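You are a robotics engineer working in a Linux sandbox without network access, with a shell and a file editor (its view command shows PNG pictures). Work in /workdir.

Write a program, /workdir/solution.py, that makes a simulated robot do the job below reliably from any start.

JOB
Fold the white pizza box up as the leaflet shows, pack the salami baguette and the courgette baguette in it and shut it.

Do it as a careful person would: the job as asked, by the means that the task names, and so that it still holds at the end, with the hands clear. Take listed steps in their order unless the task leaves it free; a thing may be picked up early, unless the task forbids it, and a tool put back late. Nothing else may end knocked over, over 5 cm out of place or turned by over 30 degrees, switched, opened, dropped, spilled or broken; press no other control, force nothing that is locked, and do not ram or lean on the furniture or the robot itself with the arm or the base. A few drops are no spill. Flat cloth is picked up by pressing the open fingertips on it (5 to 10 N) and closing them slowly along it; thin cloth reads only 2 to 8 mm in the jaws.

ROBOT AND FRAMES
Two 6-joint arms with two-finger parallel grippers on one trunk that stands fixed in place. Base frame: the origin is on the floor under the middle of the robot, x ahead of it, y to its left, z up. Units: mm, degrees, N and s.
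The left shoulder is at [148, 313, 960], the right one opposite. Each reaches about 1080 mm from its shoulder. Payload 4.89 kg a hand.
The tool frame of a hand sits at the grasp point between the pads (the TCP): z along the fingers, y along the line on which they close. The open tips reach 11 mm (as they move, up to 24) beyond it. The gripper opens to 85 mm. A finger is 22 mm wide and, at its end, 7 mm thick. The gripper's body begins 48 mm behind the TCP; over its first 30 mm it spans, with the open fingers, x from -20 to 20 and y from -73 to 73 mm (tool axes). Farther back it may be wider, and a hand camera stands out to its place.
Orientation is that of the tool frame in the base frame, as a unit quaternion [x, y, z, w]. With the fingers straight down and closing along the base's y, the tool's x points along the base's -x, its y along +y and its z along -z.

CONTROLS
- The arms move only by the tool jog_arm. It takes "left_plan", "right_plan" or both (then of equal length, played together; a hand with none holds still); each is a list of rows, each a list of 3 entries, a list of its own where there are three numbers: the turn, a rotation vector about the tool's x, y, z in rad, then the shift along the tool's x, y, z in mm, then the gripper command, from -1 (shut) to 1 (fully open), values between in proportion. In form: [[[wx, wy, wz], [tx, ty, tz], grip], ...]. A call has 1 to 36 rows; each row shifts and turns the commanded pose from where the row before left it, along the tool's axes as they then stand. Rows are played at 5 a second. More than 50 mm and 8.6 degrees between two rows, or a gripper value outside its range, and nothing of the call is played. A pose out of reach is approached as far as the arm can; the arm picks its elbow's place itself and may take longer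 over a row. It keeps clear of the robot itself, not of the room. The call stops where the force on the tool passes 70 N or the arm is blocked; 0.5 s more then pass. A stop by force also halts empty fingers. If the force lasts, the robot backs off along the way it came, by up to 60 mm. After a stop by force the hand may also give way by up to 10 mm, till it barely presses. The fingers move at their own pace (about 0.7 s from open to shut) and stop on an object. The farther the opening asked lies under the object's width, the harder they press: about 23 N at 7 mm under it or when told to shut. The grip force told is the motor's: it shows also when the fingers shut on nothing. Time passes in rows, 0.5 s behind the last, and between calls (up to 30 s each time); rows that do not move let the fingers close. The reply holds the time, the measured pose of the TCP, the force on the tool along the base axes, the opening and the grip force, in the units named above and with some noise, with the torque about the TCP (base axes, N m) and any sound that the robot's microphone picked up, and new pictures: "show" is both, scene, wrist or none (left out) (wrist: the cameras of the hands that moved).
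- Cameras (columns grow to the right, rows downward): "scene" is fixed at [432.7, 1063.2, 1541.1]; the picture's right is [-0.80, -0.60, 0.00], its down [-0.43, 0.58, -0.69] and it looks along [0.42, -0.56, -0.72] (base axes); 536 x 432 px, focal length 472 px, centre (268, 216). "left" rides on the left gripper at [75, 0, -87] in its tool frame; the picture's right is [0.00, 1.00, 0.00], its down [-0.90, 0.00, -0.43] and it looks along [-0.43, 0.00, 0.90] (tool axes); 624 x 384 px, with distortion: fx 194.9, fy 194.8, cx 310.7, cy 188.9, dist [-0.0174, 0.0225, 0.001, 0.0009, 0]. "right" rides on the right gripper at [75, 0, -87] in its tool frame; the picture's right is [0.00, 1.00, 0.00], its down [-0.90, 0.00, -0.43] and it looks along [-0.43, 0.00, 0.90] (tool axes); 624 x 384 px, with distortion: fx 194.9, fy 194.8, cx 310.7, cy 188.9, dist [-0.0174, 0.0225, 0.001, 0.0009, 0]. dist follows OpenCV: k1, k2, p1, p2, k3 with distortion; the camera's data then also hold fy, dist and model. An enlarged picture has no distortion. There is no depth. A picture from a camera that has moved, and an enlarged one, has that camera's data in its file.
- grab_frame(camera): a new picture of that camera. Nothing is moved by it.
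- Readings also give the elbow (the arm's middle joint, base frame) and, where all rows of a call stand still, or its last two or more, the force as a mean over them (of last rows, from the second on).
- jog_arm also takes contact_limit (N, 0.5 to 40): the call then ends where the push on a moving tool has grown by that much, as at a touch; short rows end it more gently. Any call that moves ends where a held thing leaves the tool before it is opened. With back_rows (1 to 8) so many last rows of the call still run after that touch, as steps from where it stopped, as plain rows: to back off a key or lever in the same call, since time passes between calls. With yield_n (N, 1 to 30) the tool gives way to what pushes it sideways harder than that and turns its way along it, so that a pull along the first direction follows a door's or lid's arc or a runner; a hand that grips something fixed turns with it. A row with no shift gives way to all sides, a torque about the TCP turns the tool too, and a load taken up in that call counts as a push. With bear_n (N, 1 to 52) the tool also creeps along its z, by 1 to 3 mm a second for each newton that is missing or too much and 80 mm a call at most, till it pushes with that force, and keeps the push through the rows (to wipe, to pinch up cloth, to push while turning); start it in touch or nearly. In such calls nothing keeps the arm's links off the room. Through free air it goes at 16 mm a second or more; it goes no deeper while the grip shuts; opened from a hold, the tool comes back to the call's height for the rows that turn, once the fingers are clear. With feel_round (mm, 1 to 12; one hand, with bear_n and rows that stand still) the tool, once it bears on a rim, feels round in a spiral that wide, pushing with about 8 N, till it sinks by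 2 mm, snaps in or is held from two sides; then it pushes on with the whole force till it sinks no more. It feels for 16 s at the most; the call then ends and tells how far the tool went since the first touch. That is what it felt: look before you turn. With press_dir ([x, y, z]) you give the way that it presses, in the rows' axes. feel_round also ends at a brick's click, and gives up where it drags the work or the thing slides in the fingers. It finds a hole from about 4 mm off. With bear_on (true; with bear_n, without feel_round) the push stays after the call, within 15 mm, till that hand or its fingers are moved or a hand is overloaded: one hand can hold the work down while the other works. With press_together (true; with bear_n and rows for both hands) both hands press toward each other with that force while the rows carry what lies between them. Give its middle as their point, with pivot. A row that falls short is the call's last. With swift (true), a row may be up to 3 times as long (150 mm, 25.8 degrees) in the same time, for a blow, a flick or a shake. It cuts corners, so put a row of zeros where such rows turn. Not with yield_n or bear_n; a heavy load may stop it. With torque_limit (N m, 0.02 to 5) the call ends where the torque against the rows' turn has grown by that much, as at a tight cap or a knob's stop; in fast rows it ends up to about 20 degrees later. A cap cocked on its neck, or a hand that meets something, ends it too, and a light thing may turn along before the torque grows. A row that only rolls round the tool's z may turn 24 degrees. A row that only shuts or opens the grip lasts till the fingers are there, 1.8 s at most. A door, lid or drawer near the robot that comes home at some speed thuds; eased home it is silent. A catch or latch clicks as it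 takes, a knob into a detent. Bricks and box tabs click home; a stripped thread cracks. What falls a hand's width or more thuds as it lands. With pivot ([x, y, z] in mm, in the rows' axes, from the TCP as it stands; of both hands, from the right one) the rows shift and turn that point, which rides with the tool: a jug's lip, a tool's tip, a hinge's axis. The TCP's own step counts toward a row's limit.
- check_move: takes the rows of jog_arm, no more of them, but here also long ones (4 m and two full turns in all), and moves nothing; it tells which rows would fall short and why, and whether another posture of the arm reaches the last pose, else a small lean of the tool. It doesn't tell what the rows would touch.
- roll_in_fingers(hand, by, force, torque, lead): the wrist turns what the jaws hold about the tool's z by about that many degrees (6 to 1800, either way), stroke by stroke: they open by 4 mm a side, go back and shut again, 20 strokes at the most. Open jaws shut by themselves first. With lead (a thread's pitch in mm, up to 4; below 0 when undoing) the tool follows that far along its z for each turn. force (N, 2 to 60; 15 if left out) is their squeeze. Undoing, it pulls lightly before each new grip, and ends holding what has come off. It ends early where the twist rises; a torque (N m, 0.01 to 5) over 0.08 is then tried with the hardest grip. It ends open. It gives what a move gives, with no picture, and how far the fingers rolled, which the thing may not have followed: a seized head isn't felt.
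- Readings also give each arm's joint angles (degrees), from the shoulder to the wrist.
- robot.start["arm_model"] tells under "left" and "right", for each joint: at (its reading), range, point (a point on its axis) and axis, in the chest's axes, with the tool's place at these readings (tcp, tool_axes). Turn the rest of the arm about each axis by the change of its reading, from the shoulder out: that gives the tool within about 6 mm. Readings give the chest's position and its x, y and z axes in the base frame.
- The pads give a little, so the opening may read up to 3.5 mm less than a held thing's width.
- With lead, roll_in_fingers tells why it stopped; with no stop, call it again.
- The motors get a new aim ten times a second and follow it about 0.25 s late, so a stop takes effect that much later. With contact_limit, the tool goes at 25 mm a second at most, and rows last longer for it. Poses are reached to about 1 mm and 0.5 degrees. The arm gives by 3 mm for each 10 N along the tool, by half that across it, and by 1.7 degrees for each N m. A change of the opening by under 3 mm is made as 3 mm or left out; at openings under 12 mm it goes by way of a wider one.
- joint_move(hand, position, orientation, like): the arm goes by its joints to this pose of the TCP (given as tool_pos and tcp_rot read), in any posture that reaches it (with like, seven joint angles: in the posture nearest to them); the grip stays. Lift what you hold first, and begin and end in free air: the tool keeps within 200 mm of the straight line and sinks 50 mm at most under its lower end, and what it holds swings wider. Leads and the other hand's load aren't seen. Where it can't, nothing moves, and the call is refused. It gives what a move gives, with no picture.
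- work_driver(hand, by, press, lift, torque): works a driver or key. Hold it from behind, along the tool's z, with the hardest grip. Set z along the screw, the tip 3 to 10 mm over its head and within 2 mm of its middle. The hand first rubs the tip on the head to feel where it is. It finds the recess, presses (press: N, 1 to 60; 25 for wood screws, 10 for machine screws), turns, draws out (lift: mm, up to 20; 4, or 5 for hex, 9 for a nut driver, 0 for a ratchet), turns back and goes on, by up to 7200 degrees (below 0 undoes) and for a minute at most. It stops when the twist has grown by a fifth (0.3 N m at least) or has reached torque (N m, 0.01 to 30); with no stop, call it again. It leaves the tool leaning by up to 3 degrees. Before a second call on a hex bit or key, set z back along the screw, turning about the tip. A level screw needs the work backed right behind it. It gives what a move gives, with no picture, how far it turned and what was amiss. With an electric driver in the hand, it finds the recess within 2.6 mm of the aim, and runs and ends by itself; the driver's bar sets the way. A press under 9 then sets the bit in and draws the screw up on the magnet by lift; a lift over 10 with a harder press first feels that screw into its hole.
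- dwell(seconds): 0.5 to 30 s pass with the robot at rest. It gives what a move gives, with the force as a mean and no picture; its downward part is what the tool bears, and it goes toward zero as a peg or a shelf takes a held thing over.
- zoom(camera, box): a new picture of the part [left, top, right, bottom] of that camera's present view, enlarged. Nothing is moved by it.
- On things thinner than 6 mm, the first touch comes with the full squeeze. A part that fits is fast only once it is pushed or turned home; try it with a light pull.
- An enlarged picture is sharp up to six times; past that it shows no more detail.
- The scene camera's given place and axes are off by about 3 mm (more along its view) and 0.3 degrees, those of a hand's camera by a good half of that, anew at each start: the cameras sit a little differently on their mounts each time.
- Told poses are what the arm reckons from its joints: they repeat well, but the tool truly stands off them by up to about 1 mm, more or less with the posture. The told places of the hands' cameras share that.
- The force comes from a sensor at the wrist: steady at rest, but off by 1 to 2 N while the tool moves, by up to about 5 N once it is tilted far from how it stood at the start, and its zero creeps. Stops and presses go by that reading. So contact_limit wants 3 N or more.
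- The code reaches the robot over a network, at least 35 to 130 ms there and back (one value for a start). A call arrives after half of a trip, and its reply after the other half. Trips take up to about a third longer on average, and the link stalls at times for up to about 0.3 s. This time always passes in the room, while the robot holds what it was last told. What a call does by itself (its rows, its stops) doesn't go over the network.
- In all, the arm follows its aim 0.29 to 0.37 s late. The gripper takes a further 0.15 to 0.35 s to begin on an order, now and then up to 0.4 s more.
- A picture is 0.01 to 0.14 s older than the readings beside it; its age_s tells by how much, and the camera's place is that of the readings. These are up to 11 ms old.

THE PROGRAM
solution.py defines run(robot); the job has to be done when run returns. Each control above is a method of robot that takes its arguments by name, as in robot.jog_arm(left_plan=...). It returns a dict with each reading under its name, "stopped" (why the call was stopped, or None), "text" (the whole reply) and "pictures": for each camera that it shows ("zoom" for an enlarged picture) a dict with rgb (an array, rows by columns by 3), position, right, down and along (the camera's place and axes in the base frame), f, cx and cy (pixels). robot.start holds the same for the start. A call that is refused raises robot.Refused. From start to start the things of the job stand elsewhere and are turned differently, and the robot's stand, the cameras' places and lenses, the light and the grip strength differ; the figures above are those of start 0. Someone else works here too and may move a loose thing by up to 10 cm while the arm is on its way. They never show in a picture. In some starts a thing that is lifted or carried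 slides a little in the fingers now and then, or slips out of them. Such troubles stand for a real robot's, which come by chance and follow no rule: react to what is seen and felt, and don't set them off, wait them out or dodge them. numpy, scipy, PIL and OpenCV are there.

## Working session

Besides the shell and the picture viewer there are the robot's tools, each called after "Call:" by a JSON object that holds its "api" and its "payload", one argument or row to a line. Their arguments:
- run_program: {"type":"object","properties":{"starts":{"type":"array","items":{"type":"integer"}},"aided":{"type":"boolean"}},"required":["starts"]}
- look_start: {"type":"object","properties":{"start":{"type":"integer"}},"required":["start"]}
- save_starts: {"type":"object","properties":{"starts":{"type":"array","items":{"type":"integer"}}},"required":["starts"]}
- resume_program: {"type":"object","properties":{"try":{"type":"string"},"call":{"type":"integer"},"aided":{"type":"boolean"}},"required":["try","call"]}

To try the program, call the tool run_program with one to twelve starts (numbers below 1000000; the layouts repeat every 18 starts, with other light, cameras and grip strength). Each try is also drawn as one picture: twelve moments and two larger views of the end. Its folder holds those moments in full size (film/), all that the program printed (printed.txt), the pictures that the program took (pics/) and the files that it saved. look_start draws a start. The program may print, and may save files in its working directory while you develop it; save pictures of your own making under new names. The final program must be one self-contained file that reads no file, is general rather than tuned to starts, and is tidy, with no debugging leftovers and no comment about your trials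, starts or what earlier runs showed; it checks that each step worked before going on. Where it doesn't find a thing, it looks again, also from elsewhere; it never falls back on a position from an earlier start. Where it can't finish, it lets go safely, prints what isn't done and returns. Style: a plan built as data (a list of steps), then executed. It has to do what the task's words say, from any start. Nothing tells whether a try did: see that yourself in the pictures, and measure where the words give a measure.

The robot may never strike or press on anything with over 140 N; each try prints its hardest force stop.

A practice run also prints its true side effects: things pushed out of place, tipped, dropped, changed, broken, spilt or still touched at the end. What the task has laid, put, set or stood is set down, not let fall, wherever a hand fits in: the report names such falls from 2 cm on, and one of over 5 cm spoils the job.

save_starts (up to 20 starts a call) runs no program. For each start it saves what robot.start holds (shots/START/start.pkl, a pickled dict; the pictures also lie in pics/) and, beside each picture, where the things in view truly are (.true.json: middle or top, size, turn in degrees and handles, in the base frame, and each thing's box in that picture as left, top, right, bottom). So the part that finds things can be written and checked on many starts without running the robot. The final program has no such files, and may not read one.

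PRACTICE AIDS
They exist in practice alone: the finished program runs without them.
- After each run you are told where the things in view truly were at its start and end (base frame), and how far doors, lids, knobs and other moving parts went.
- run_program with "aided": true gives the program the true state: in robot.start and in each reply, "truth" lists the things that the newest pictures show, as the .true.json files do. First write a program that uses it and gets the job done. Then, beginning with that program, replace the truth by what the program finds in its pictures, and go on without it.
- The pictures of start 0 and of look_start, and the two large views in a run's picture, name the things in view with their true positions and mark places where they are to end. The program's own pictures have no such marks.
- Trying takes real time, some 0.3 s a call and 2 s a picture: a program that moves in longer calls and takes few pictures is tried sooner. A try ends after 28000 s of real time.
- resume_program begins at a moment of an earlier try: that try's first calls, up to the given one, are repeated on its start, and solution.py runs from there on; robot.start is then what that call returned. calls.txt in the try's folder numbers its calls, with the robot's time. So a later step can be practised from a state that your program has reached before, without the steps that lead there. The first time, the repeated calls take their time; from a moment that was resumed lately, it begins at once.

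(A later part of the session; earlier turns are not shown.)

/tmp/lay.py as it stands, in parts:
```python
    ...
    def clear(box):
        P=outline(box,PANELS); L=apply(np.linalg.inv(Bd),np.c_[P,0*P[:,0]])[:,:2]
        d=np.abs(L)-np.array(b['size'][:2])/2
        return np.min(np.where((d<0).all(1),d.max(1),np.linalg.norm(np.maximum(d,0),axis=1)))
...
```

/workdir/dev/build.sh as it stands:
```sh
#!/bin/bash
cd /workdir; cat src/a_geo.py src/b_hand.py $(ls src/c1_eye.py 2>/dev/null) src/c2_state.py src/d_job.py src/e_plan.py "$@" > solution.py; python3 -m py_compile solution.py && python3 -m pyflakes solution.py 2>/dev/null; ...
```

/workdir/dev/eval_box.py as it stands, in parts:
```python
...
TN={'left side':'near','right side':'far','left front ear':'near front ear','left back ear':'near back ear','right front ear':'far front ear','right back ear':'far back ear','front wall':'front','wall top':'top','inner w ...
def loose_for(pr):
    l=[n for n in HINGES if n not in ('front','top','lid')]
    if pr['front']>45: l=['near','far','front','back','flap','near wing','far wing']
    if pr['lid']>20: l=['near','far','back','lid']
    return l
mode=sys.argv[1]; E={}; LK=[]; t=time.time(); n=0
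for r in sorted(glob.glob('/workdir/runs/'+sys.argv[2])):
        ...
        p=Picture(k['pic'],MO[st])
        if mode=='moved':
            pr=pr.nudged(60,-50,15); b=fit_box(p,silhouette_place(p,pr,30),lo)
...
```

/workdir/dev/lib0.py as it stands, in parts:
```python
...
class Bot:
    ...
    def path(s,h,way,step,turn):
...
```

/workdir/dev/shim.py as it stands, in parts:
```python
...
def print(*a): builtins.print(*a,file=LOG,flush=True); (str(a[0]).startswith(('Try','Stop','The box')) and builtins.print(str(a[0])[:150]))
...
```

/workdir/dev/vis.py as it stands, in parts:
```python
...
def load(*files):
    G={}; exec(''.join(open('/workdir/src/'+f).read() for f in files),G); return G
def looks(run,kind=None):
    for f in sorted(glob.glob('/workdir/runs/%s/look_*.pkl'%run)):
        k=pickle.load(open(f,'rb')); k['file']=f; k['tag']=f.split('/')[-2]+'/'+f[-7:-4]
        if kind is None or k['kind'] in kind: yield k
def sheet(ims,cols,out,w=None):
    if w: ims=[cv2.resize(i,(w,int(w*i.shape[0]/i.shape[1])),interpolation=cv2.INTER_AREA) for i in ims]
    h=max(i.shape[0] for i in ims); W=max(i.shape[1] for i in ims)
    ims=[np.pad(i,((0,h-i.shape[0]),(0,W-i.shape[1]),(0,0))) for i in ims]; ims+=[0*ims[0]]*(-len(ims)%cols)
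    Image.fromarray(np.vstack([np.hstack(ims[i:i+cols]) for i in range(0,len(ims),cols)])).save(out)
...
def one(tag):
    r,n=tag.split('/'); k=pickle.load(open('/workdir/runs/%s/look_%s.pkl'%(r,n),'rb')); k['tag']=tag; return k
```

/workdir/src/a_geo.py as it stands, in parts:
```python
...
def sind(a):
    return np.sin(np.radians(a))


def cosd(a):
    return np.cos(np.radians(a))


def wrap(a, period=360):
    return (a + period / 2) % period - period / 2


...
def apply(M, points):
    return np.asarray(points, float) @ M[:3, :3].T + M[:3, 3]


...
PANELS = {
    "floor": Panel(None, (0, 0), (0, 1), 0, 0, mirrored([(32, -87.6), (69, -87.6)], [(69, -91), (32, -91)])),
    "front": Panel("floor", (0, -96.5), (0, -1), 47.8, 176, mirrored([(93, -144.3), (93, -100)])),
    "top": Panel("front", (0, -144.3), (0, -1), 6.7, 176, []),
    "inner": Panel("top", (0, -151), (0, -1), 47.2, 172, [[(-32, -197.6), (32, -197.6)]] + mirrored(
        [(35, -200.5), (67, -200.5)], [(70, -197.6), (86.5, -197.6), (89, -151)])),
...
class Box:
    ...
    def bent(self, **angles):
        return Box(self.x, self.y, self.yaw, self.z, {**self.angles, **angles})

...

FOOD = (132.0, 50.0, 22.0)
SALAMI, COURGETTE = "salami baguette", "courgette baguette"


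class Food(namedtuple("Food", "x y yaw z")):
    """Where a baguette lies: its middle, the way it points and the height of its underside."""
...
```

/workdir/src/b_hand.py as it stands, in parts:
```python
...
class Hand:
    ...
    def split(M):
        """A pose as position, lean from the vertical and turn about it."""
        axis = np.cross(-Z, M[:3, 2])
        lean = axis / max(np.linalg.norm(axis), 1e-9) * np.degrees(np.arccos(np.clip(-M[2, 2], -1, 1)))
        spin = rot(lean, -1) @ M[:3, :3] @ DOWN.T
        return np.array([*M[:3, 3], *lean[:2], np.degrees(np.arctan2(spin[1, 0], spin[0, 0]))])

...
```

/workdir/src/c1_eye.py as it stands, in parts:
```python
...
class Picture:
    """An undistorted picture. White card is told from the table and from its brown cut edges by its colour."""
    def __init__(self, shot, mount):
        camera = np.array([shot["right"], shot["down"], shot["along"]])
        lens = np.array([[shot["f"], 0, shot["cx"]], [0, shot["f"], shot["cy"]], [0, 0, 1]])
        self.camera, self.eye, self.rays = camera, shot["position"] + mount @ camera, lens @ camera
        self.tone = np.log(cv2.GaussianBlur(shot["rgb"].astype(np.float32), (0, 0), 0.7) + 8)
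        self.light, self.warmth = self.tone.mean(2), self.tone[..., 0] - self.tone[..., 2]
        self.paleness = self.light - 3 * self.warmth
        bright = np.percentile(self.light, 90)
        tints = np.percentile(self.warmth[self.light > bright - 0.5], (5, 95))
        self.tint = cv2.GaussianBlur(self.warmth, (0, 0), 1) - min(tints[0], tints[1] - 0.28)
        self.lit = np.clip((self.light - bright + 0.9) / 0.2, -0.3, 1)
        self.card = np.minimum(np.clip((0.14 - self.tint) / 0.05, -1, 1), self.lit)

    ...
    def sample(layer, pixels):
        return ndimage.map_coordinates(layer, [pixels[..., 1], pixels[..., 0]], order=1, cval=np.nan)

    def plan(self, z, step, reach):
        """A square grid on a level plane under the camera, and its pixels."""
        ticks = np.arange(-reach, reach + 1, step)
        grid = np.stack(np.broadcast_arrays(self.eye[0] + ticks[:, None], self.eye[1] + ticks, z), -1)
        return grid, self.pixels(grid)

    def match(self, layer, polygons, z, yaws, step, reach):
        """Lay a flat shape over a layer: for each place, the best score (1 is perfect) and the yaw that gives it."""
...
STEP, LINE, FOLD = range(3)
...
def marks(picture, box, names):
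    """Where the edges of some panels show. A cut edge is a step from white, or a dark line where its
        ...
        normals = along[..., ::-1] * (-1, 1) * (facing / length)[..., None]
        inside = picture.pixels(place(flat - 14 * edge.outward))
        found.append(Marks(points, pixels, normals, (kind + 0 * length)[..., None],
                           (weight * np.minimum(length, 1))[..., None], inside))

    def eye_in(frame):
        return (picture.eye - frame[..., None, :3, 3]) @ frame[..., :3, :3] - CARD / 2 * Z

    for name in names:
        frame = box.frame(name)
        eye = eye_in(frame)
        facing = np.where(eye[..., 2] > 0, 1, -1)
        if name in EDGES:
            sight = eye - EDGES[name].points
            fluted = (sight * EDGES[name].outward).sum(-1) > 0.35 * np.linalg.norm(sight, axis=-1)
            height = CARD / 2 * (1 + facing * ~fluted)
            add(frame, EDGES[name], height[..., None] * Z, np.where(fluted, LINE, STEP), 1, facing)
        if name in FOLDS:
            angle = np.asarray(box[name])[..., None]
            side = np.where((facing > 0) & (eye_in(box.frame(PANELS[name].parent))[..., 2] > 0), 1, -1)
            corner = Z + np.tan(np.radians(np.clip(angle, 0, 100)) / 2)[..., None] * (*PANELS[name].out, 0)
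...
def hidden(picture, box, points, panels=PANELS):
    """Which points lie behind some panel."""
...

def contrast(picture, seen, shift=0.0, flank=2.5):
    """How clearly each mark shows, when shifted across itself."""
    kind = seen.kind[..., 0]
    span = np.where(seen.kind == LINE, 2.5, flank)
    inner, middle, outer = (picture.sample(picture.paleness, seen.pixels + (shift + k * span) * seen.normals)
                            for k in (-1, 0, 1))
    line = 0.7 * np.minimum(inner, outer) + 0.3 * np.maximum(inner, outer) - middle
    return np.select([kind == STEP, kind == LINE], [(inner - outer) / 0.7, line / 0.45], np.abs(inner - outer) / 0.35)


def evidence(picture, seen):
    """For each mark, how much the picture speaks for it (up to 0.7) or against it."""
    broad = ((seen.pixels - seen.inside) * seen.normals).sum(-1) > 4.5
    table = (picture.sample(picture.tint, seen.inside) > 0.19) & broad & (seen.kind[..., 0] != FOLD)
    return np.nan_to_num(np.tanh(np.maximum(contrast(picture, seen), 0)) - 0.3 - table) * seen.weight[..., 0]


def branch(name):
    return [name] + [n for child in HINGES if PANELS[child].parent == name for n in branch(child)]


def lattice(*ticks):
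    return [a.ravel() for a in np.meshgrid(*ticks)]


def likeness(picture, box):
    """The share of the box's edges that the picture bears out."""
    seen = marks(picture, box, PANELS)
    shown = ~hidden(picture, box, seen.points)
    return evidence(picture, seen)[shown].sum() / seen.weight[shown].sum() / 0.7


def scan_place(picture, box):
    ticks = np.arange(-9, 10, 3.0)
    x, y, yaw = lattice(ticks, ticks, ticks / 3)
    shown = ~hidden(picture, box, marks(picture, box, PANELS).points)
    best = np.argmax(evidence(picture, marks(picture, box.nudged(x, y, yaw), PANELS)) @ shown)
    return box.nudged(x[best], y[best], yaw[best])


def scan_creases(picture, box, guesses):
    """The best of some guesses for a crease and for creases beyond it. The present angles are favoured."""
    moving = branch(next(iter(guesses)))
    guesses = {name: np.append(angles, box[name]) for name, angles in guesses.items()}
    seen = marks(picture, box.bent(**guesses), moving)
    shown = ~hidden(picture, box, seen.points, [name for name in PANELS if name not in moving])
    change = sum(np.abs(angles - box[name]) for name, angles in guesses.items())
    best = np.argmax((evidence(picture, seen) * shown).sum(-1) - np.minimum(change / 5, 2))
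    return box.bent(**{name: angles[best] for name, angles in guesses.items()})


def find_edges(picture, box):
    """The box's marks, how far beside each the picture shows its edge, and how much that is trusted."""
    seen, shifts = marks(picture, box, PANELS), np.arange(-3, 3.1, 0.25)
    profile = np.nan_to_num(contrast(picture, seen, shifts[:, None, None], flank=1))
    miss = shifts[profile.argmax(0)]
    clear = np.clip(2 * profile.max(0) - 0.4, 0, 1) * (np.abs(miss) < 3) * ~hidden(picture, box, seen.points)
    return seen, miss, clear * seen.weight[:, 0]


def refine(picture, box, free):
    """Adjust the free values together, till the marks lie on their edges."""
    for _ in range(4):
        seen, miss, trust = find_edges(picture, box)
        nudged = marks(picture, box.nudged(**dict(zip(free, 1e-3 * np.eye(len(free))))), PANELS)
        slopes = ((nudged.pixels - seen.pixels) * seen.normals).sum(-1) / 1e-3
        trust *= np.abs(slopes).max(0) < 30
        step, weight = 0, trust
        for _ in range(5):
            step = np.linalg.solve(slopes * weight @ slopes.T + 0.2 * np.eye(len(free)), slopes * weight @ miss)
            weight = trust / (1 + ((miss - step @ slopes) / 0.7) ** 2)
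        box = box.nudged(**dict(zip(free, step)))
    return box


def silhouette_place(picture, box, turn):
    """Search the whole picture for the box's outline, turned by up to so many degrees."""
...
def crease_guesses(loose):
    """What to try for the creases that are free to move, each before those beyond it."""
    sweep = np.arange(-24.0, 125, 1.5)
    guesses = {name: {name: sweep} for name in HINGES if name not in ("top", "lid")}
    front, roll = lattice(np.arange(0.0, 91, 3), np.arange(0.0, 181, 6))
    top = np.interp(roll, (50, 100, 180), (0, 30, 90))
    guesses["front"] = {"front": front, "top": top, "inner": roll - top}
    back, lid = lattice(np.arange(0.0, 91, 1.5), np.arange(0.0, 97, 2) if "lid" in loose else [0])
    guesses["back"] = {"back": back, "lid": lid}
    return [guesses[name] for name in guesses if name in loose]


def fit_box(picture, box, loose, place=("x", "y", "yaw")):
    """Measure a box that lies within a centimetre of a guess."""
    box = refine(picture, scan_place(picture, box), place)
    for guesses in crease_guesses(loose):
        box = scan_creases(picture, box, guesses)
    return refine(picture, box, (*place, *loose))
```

View /tmp/a.png

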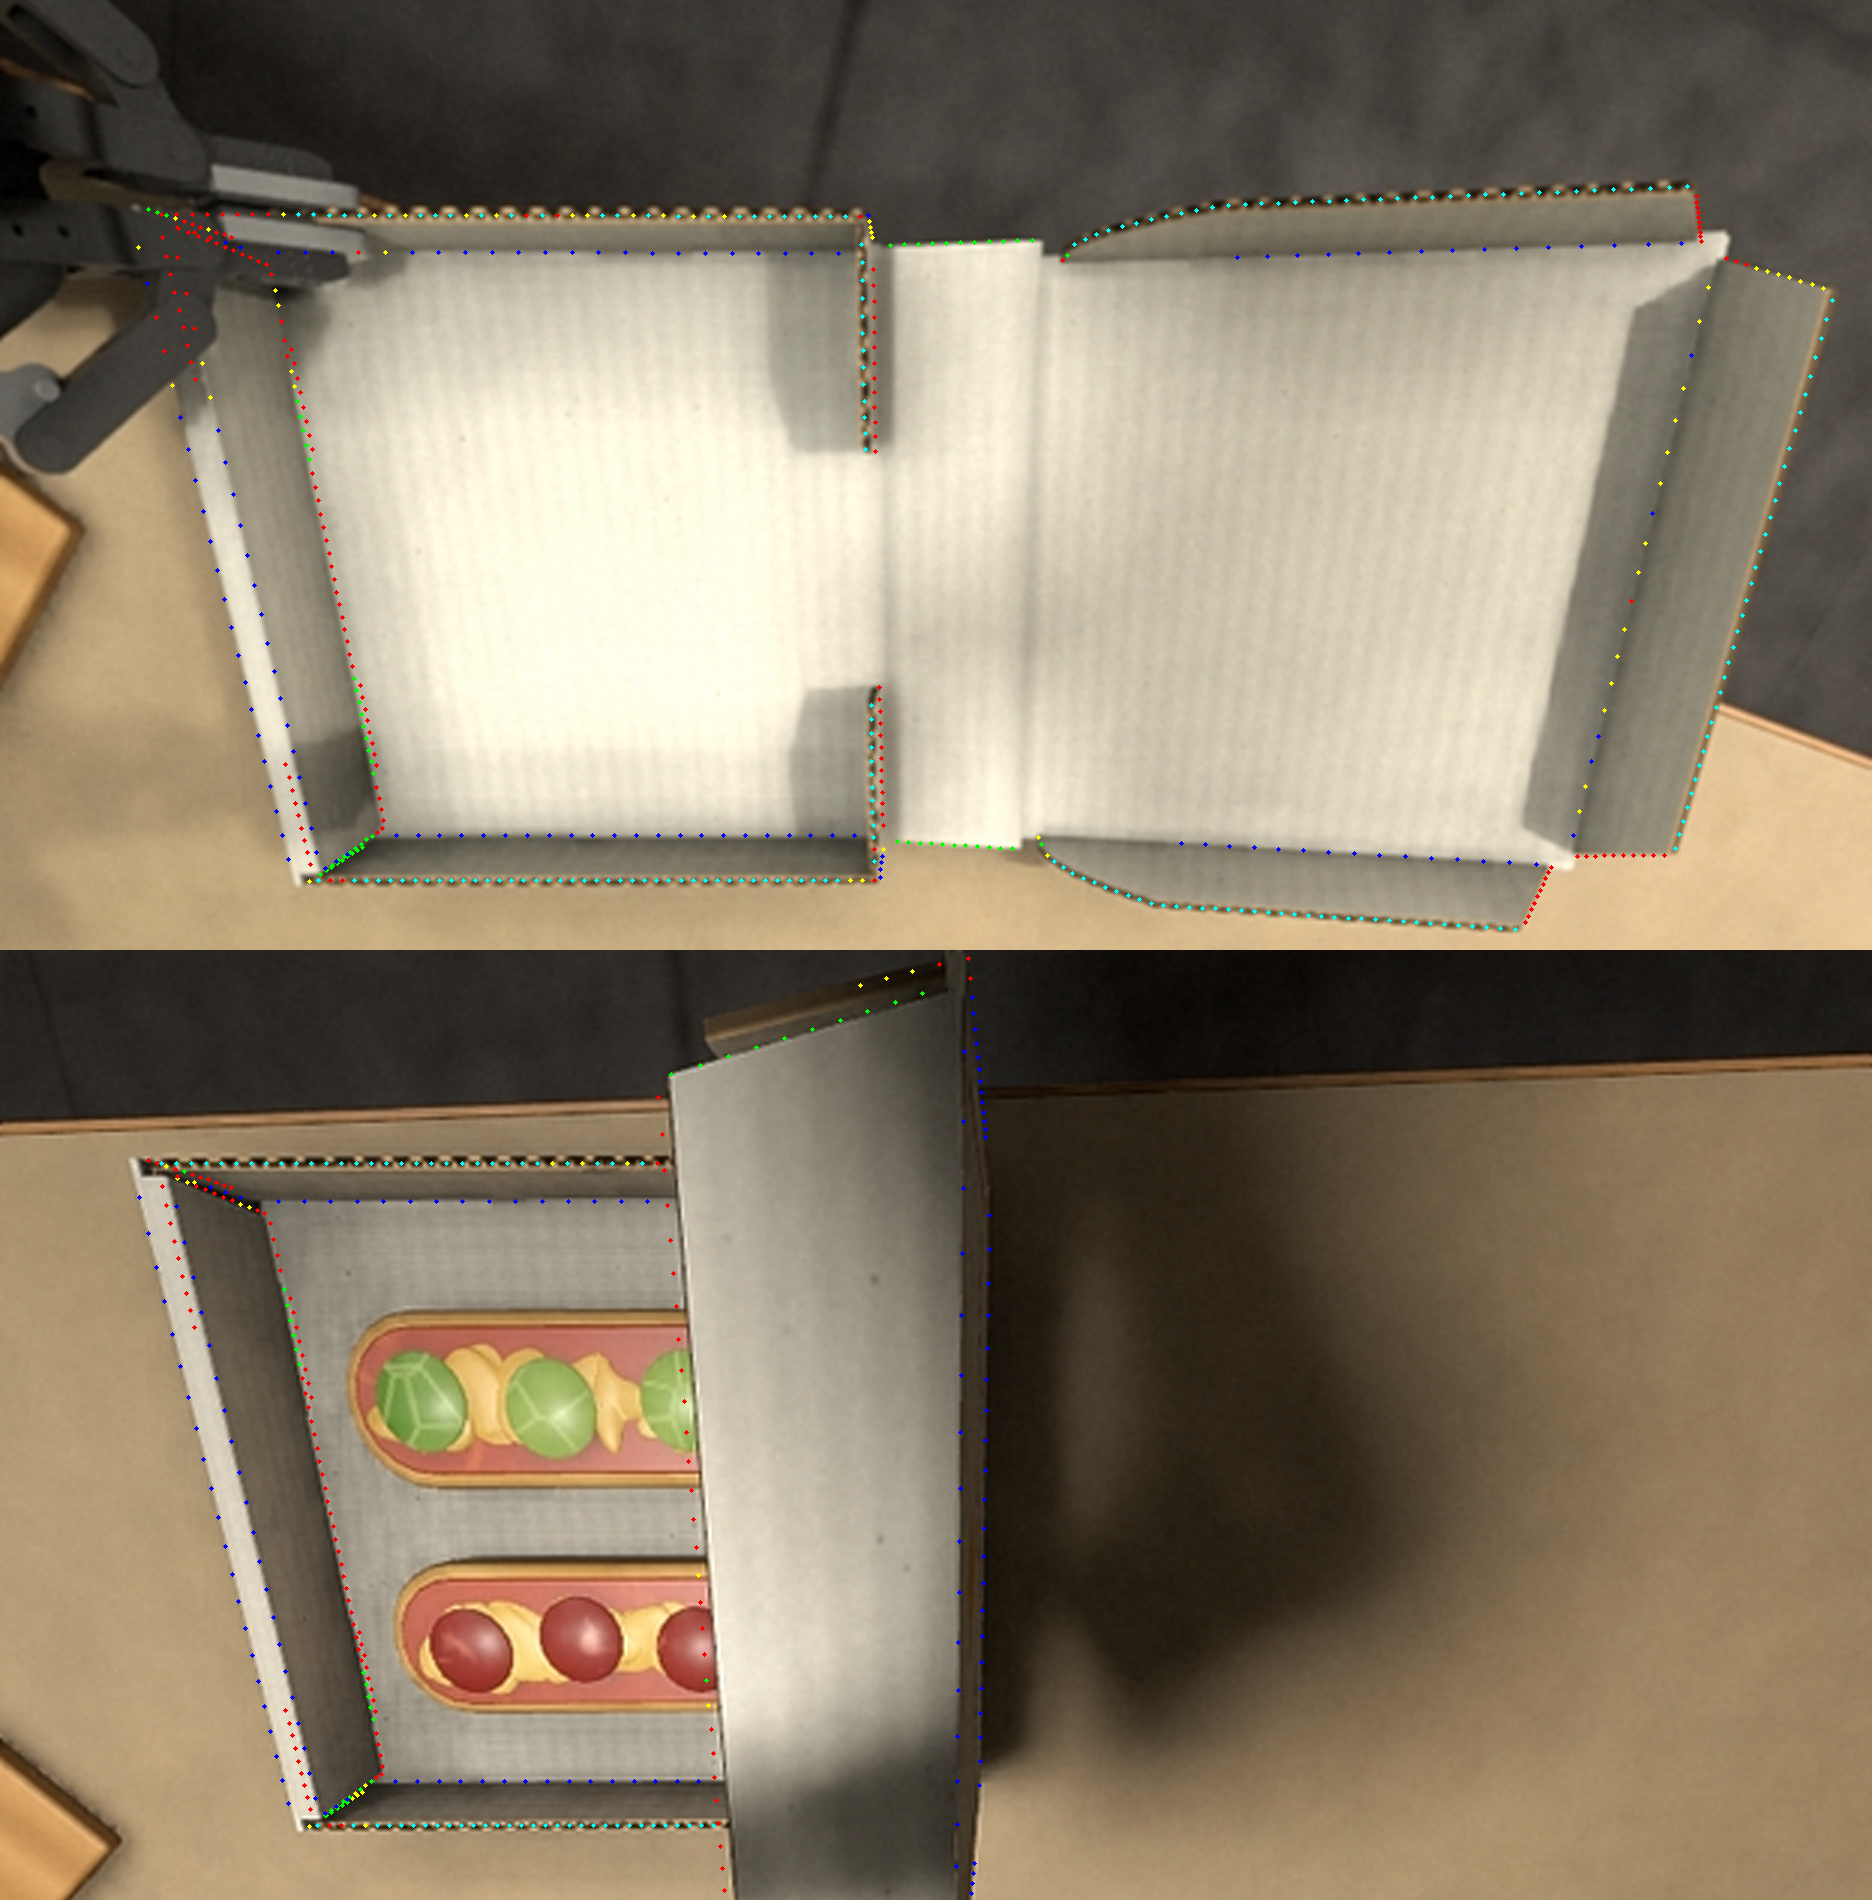

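```bash
cd /workdir && python3 - <<'E'
p='src/c1_eye.py'; s=open(p).read()
def rep(a,b,n=1):
    global s
    assert s.count(a)==n,(a,s.count(a)); s=s.replace(a,b)
i=s.index('def contrast'); j=s.index('def evidence')
s=s[:i]+'''def contrast(picture, seen, shift=0.0, flank=2.0):
    """How clearly each mark shows, when shifted across itself."""
    span = np.where(seen.kind == LINE, 2.5, flank)
    spots = np.array([seen.pixels + (shift + k * span) * seen.normals for k in (-1, 0, 1)])
    light, cold = picture.sample(picture.light, spots), -3 * picture.sample(picture.warmth, spots)
    inner, middle, outer = light + cold
    line = 0.7 * np.minimum(inner, outer) + 0.3 * np.maximum(inner, outer) - middle
    return np.where(seen.kind[..., 0] == LINE, line, np.hypot(light[0] - light[2], cold[0] - cold[2]) - 0.05) / 0.45


'''+s[j:]
rep("        self.paleness = self.light - 3 * self.warmth\n","")
i=s.index('def scan_place'); j=s.index('def scan_creases')
s=s[:i]+'''def scan_place(picture, box, names):
    ticks = np.arange(-9, 10, 2.25)
    x, y, yaw = lattice(ticks, ticks, ticks / 3)
    shown = ~hidden(picture, box, marks(picture, box, names).points)
    best = np.argmax(evidence(picture, marks(picture, box.nudged(x, y, yaw), names)) @ shown)
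    return box.nudged(x[best], y[best], yaw[best])


'''+s[j:]
i=s.index('def find_edges'); j=s.index('        slopes = ')
s=s[:i]+'''def refine(picture, box, free, names=PANELS):
    """Adjust the free values together, till the marks lie on the edges found beside them."""
    shifts = np.arange(-3, 3.1, 0.25)
    for _ in range(4):
        seen = marks(picture, box, names)
        profile = np.nan_to_num(contrast(picture, seen, shifts[:, None, None], flank=1))
        miss = shifts[profile.argmax(0)]
        trust = (seen.weight[:, 0] * np.clip(2 * profile.max(0) - 0.3, 0, 1) * (np.abs(miss) < 3)
                 * ~hidden(picture, box, seen.points))
        nudged = marks(picture, box.nudged(**dict(zip(free, 1e-3 * np.eye(len(free))))), names)
'''+s[j:]
s=s[:s.index('def fit_box')]+'''def fit_box(picture, box, loose, place=("x", "y", "yaw")):
    """Measure a box that lies within a centimetre of a guess, first by the part that has no loose creases."""
    rigid = [name for name in PANELS if not any(name in branch(crease) for crease in loose)]
    box = refine(picture, scan_place(picture, box, rigid), place, rigid)
    for guesses in 2 * crease_guesses(loose):
        box = scan_creases(picture, box, guesses)
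    return refine(picture, box, (*place, *loose))


def find_box(picture, box, loose, turn=30, **options):
    """The box, near a guess or wherever its outline is, or None if the picture does not show it."""
    fits = [fit_box(picture, guess, loose, **options) for guess in (box, silhouette_place(picture, box, turn))]
    scores = [likeness(picture, fit) for fit in fits]
    return fits[int(scores[1] > scores[0] + 0.02)] if max(scores) > 0.25 else None
'''
open(p,'w').write(s)
p='dev/eval_box.py'; s=open(p).read()
i=s.index('def loose_for'); j=s.index('mode=')
s=s[:i]+'''def loose_for(pr):
    l=branch('near')+branch('far')+['inner']
    if pr['front']>45: l=['back','flap','near wing','far wing'] if pr.yaw>-20 else ['front','top','inner']
    if pr['lid']>20: l=['back','lid']
    return l
'''+s[j:]
i=s.index("        if mode=='moved':"); j=s.index("        n+=1")
s=s[:i]+'''        if mode=='moved': pr=pr.nudged(60,-50,15)
        if tb['lid']>20 and mode=='pred': pr=pr.bent(back=88,lid=93); lo=['back','lid']
        b=find_box(p,pr,lo)
        if b is None: print(k['tag'],'NOT FOUND'); continue
'''+s[j:]
open(p,'w').write(s)
E
python3 dev/eval_box.py pred '04[567]_start*' > /tmp/e1.txt & python3 dev/eval_box.py next '04[6]_start*' > /tmp/e2.txt; wait; cat /tmp/e1.txt; grep -v "n=" /tmp/e2.txt
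```

```text
045_start7/201 0.36 {'top': '93>85', 'inner': '86>129'}
045_start7/375 0.35 {'y': '0>8', 'back': '88>83', 'lid': '94>99'}
045_start8/203 0.38 {'top': '93>87', 'inner': '86>92'}
045_start8/376 0.53 {'y': '0>-9', 'back': '88>94', 'lid': '94>88'}
046_start11/216 0.31 {'top': '93>88'}
046_start13/240 0.54 {'top': '93>87', 'inner': '86>92'}
046_start17/202 0.50 {'top': '93>88', 'inner': '86>92'}
046_start2/203 0.44 {'top': '93>89'}
046_start2/397 0.63 {'back': '48>57', 'lid': '45>34'}
046_start3/204 0.36 {'top': '93>89', 'inner': '86>91'}
046_start3/317 0.68 {'far wing': '58>-25'}
046_start3/338 0.70 {'far wing': '58>-22'}
046_start3/347 0.71 {'far wing': '58>-22'}
046_start3/356 0.70 {'far wing': '58>-23'}
047_start11/215 0.35 {}
047_start11/246 0.55 {'near wing': '21>6'}
047_start3/203 0.38 {'top': '93>88', 'inner': '86>92'}
back flat            n=128 med -0.9  p5..95 -2.0 0.3
back up              n=  8 med 0.0  p5..95 -2.8 7.7
far back ear flat    n= 76 med -0.5  p5..95 -1.8 0.7
far back ear up      n= 44 med -1.6  p5..95 -2.7 -0.5
far flat             n= 54 med 0.5  p5..95 -0.3 1.5
far front ear flat   n= 56 med -0.3  p5..95 -0.8 0.2
far front ear up     n= 55 med 1.2  p5..95 0.2 1.8
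far up               n= 66 med -0.5  p5..95 -0.8 -0.2
far wing flat        n= 13 med 2.4  p5..95 -0.1 4.0
far wing up          n= 75 med -0.7  p5..95 -25.1 -0.1
flap flat            n=  4 med -0.0  p5..95 -3.5 2.5
flap up              n= 61 med -0.6  p5..95 -1.4 -0.0
front up             n=  3 med 0.7  p5..95 0.5 1.3
inner flat           n= 55 med 0.8  p5..95 -0.4 1.5
inner up             n=  8 med 5.7  p5..95 -0.0 29.7
lid up               n=  8 med -0.2  p5..95 -9.5 2.9
near back ear flat   n= 87 med 0.2  p5..95 -1.2 0.6
near back ear up     n= 33 med -2.3  p5..95 -3.7 -0.6
near flat            n= 30 med 1.0  p5..95 0.3 2.4
near front ear flat  n= 57 med 0.1  p5..95 -0.4 0.6
near front ear up    n= 22 med 1.3  p5..95 0.5 1.6
near up              n= 90 med -0.2  p5..95 -0.6 -0.0
near wing flat       n= 17 med 1.1  p5..95 -12.6 2.5
near wing up         n=104 med 0.0  p5..95 -0.3 0.4
top up               n= 11 med -4.8  p5..95 -7.1 -1.2
x                    n=267 med 0.1  p5..95 -0.9 0.9
y                    n=267 med -0.4  p5..95 -1.2 1.2
yaw                  n=267 med -0.0  p5..95 -0.3 0.3
like [0.31, 0.5, 0.7, 0.89] 1.29 s
046_start11/216 0.64 {'top': '93>88'}
046_start13/240 0.64 {'top': '93>88', 'inner': '86>92'}
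046_start17/202 0.64 {'top': '93>88', 'inner': '86>92'}
046_start2/203 0.65 {'top': '93>89'}
046_start2/397 0.63 {'back': '48>60', 'lid': '45>30'}
046_start3/204 0.68 {'top': '93>89', 'inner': '86>91'}
046_start3/329 0.70 {'far wing': '58>-23'}
like [0.5, 0.55, 0.69, 0.9] 1.32 s
```

```bash
cd /workdir && python3 - <<'E'
p='src/c1_eye.py'; s=open(p).read()
def rep(a,b,n=1):
    global s
    assert s.count(a)==n,(a,s.count(a)); s=s.replace(a,b)
rep('''    sweep = np.arange(-24.0, 125, 1.5)
    guesses = {name: {name: sweep} for name in HINGES if name not in ("top", "lid")}
''','''    guesses = {name: {name: np.arange(-24 if "ear" in name else 0, 125, 1.5)}
               for name in HINGES if name not in ("top", "lid")}
''')
s=s[:s.index('def fit_box')]+'''def fit_box(picture, box, loose, anchor, place):
    """Measure a box that lies within a centimetre of a guess, beginning with the anchor panels."""
    box = refine(picture, scan_place(picture, box, anchor), place, anchor)
    for guesses in 2 * crease_guesses(loose):
        box = scan_creases(picture, box, guesses)
    return refine(picture, box, (*place, *loose))


def find_box(picture, box, loose=(), turn=40, place=("x", "y", "yaw")):
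    """The box, near a guess or wherever its outline is, or None if the picture does not show it."""
    rigid = [name for name in PANELS if not any(name in branch(crease) for crease in loose)]
    fits = [fit_box(picture, guess, loose, anchor, place)
            for guess, anchor in ((box, PANELS), (box, rigid), (silhouette_place(picture, box, turn), rigid))]
    best = max(fits, key=lambda fit: likeness(picture, fit))
    return best if likeness(picture, best) > 0.3 else None


def find_baguettes(picture, z):
    """The baguettes that a picture shows, by their red and green topping, taken to lie at a height."""
    red, green, blue = np.moveaxis(picture.tone, 2, 0)
    leafy = np.clip((green - red - 0.05) / 0.08, 0, 1)
    topping = np.maximum(np.clip((red - 2 * green + blue - 0.1) / 0.15, 0, 1), leafy)
    arc = np.arange(5, 360, 10)
    outline = np.stack([TOPPING[1] / 2 * cosd(arc) + (TOPPING[0] - TOPPING[1]) / 2 * np.sign(cosd(arc)),
                        TOPPING[1] / 2 * sind(arc), 0 * arc], 1)
    height = picture.eye[2] - z
    grid, score, yaw = picture.match(2 * topping, [outline], z + TOPPING[2], np.arange(0, 180, 2.0),
                                     height / 210, 1.1 * height)
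    found = {}
    for _ in range(2):
        best = np.unravel_index(score.argmax(), score.shape)
        if score[best] > 0.45:
            food = Food(*grid[best][:2], yaw[best], z)
            spine = picture.pixels(apply(food.frame, [(u, 0, TOPPING[2]) for u in range(-50, 51, 2)]))
            found.setdefault(COURGETTE if np.nanmean(picture.sample(leafy, spine)) > 0.2 else SALAMI, food)
            DBG.append(score[best])
        score[np.linalg.norm(grid - grid[best], axis=-1) < 45] = 0
    return found


def find_table_edge(picture, z):
    """The x at which the table begins, or None."""
    grid, pixels = picture.plan(z, 1, 400)
    table = np.clip((picture.sample(picture.tint, pixels) - 0.08) / 0.12, 0, 1)
    rise = np.nansum(table[2:] - table[:-2], axis=1)
    near = ndimage.uniform_filter1d(rise, 9) * 4.5
    return grid[1 + np.argmax(near + rise), 0, 0] if near.max() > 120 else None
DBG=[]
'''
rep('''    for name in names:
        frame = box.frame(name)
''','''    for name in names:
        if "front ear" in name and np.min(box["front"]) > 75:
            continue
        frame = box.frame(name)
''')
open(p,'w').write(s)
p='src/a_geo.py'; s=open(p).read()
rep("FOOD = (132.0, 50.0, 22.0)\n","FOOD = (132.0, 50.0, 22.0)\nTOPPING = (122.0, 40.0, 19.0)\n")
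open(p,'w').write(s)
E
python3 - <<'E'
import sys; sys.path.insert(0,'/workdir/dev')
from vis import *
G=load('a_geo.py','c1_eye.py'); globals().update(G); MO=pickle.load(open('/workdir/dev/mounts.pkl','rb')); np.set_printoptions(precision=1,suppress=True,linewidth=200)
# mean rectified topping at several heights
acc={z:[] for z in (14,16,18,20,22)}
for r in sorted(glob.glob('/workdir/runs/04[567]_start*')):
    st=int(r.split('start')[1])
    for k in looks(r.split('/')[-1],('food','glance')):
        p=Picture(k['pic'],MO[st]); G['DBG'].clear(); t=time.time(); f=find_baguettes(p,752); s=k['tag']+' '+k['kind']
        for n in (SALAMI,COURGETTE):
            T=k['truth'][n]
            if T['centre'][2]<760: continue
            F=Food(*T['centre'][:2],T['yaw'],752)
            if n in f: s+=' | %s %s %.0f'%(n[:3],apply(np.linalg.inv(F.frame),f[n].frame[:3,3])[:2],wrap(f[n].yaw-F.yaw,180))
            else: s+=' | %s missing'%n[:3]
            R,Gn,B=np.moveaxis(p.tone,2,0); top=np.maximum(np.clip((R-2*Gn+B-.1)/.15,0,1),np.clip((Gn-R-.05)/.08,0,1))
            for z in acc:
                g=np.stack(np.broadcast_arrays(np.arange(-75,75.1,.5)[None],np.arange(-35,35.1,.5)[:,None],z),-1)
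                acc[z].append(p.sample(top,p.pixels(apply(F.frame,g))))
        print(s,np.round(G['DBG'],2).tolist(),'%.1fs'%(time.time()-t))
for z in acc:
    m=np.nanmean(acc[z],0); print(z,'var %.4f'%np.nanmean(np.nanvar(acc[z],0)),'len',np.ptp(np.where(m[66:75].mean(0)>.4))/2,'wid',np.ptp(np.where(m[:,100:200].mean(1)>.45))/2)
for r in sorted(glob.glob('/workdir/runs/04[56]_start*')):
    st=int(r.split('start')[1]); print(st,[ (lambda e:e and round(e))(find_table_edge(Picture(k['pic'],MO[st]),740)) for k in list(looks(r.split('/')[-1],('box','calib')))[:24:2]])
E
```

```text
045_start7/317 food | sal [-1.1 -0.3] -1 | cou [-2.1 -0.2] 1 [0.6600000262260437, 0.4699999988079071] 0.8s
045_start7/338 food | cou [-2.3  0. ] 1 [0.44999998807907104] 0.6s
045_start8/319 food | sal missing | cou [ 3.7 -1.1] 0 [0.46000000834465027] 0.6s
045_start8/340 food | cou missing [] 0.6s
046_start13/356 food | sal [ 1.7 -0.6] 0 | cou [-0.1  1. ] 0 [0.6499999761581421, 0.5600000023841858] 0.7s
046_start13/378 food | cou [0.1 0.7] 0 [0.550000011920929] 0.6s
046_start16/373 food | sal [-2.1 -0.2] 0 | cou [-1.8 -0.3] 0 [0.6700000166893005, 0.5600000023841858] 0.6s
046_start16/394 food | cou [-2.9 -0.3] 0 [0.5699999928474426] 0.5s
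046_start17/330 food | sal [-7.2  0. ] 0 | cou missing [0.6000000238418579] 0.7s
046_start17/351 food | cou missing [] 0.6s
046_start2/340 food | sal [-2.1  0.4] 0 | cou missing [0.6899999976158142] 0.6s
046_start2/361 food | cou [-3.4  1.3] 0 [0.550000011920929] 0.6s
047_start11/355 food | sal [-2.3 -0.5] 0 | cou [-1.7 -0.6] 0 [0.6899999976158142, 0.6200000047683716] 0.7s
047_start11/358 glance | sal [-2.2 -0.8] 0 | cou [ 3.5 -0.7] 0 [0.6800000071525574, 0.6299999952316284] 0.6s
047_start11/379 food | cou [-1.4 -0.2] 0 [0.6100000143051147] 0.6s
047_start11/382 glance | cou [-1.5 -1. ] 0 [0.6100000143051147] 0.6s
14 var 0.0632 len 114.5 wid 40.0
16 var 0.0535 len 114.0 wid 40.0
18 var 0.0449 len 113.5 wid 39.5
20 var 0.0405 len 113.0 wid 39.5
22 var 0.0420 len 111.5 wid 38.5
17 [646, 645, 644]
7 [596, 597, 596, 597, 596, 596, 597, 758, None, 596, 597, 597]
8 [596, None, 597, 597, 597, 597, 597, 761, None, 597, 598, 597]
11 [595, 596, 596, 595, 596, 596, 596, 594, None, 575, None, 596]
13 [597, None, 831, 832, 832, 598, 597, 598, 598, 760, None, 598]
16 [595, None, 597, 597, 597, 597, 596, 760, None, 596, 597, 596]
17 [646, 646, 643, 645, 645, 645, 646, 606, 644, 645, 646, 645]
2 [595, None, 596, 595, 597, 596, 597, 758, None, 596, 596, 597]
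3 [597, 598, 594, 596, 596, 596, 598, 762, 737, 597, 597, 597]
```

```bash
cd /workdir && python3 - <<'E'
import sys; sys.path.insert(0,'/workdir/dev')
from vis import *
G=load('a_geo.py','c1_eye.py'); globals().update(G)
ims=[[],[]]
for t in ('045_start8/319','046_start17/351','045_start7/317'):
    k=one(t); p=Picture(k['pic'],np.zeros(3)); R,Gn,B=np.moveaxis(p.tone,2,0)
    ims[0].append(k['pic']['rgb']); ims[1].append((255*np.dstack([np.clip((R-2*Gn+B-.1)/.15,0,1),np.clip((Gn-R-.05)/.08,0,1),np.clip((1.35*Gn-R-.35*B-.1)/.1,0,1)])).astype(np.uint8))
sheet(ims[0]+ims[1],3,'/tmp/a.png')
E
```

```text
(no output)
```

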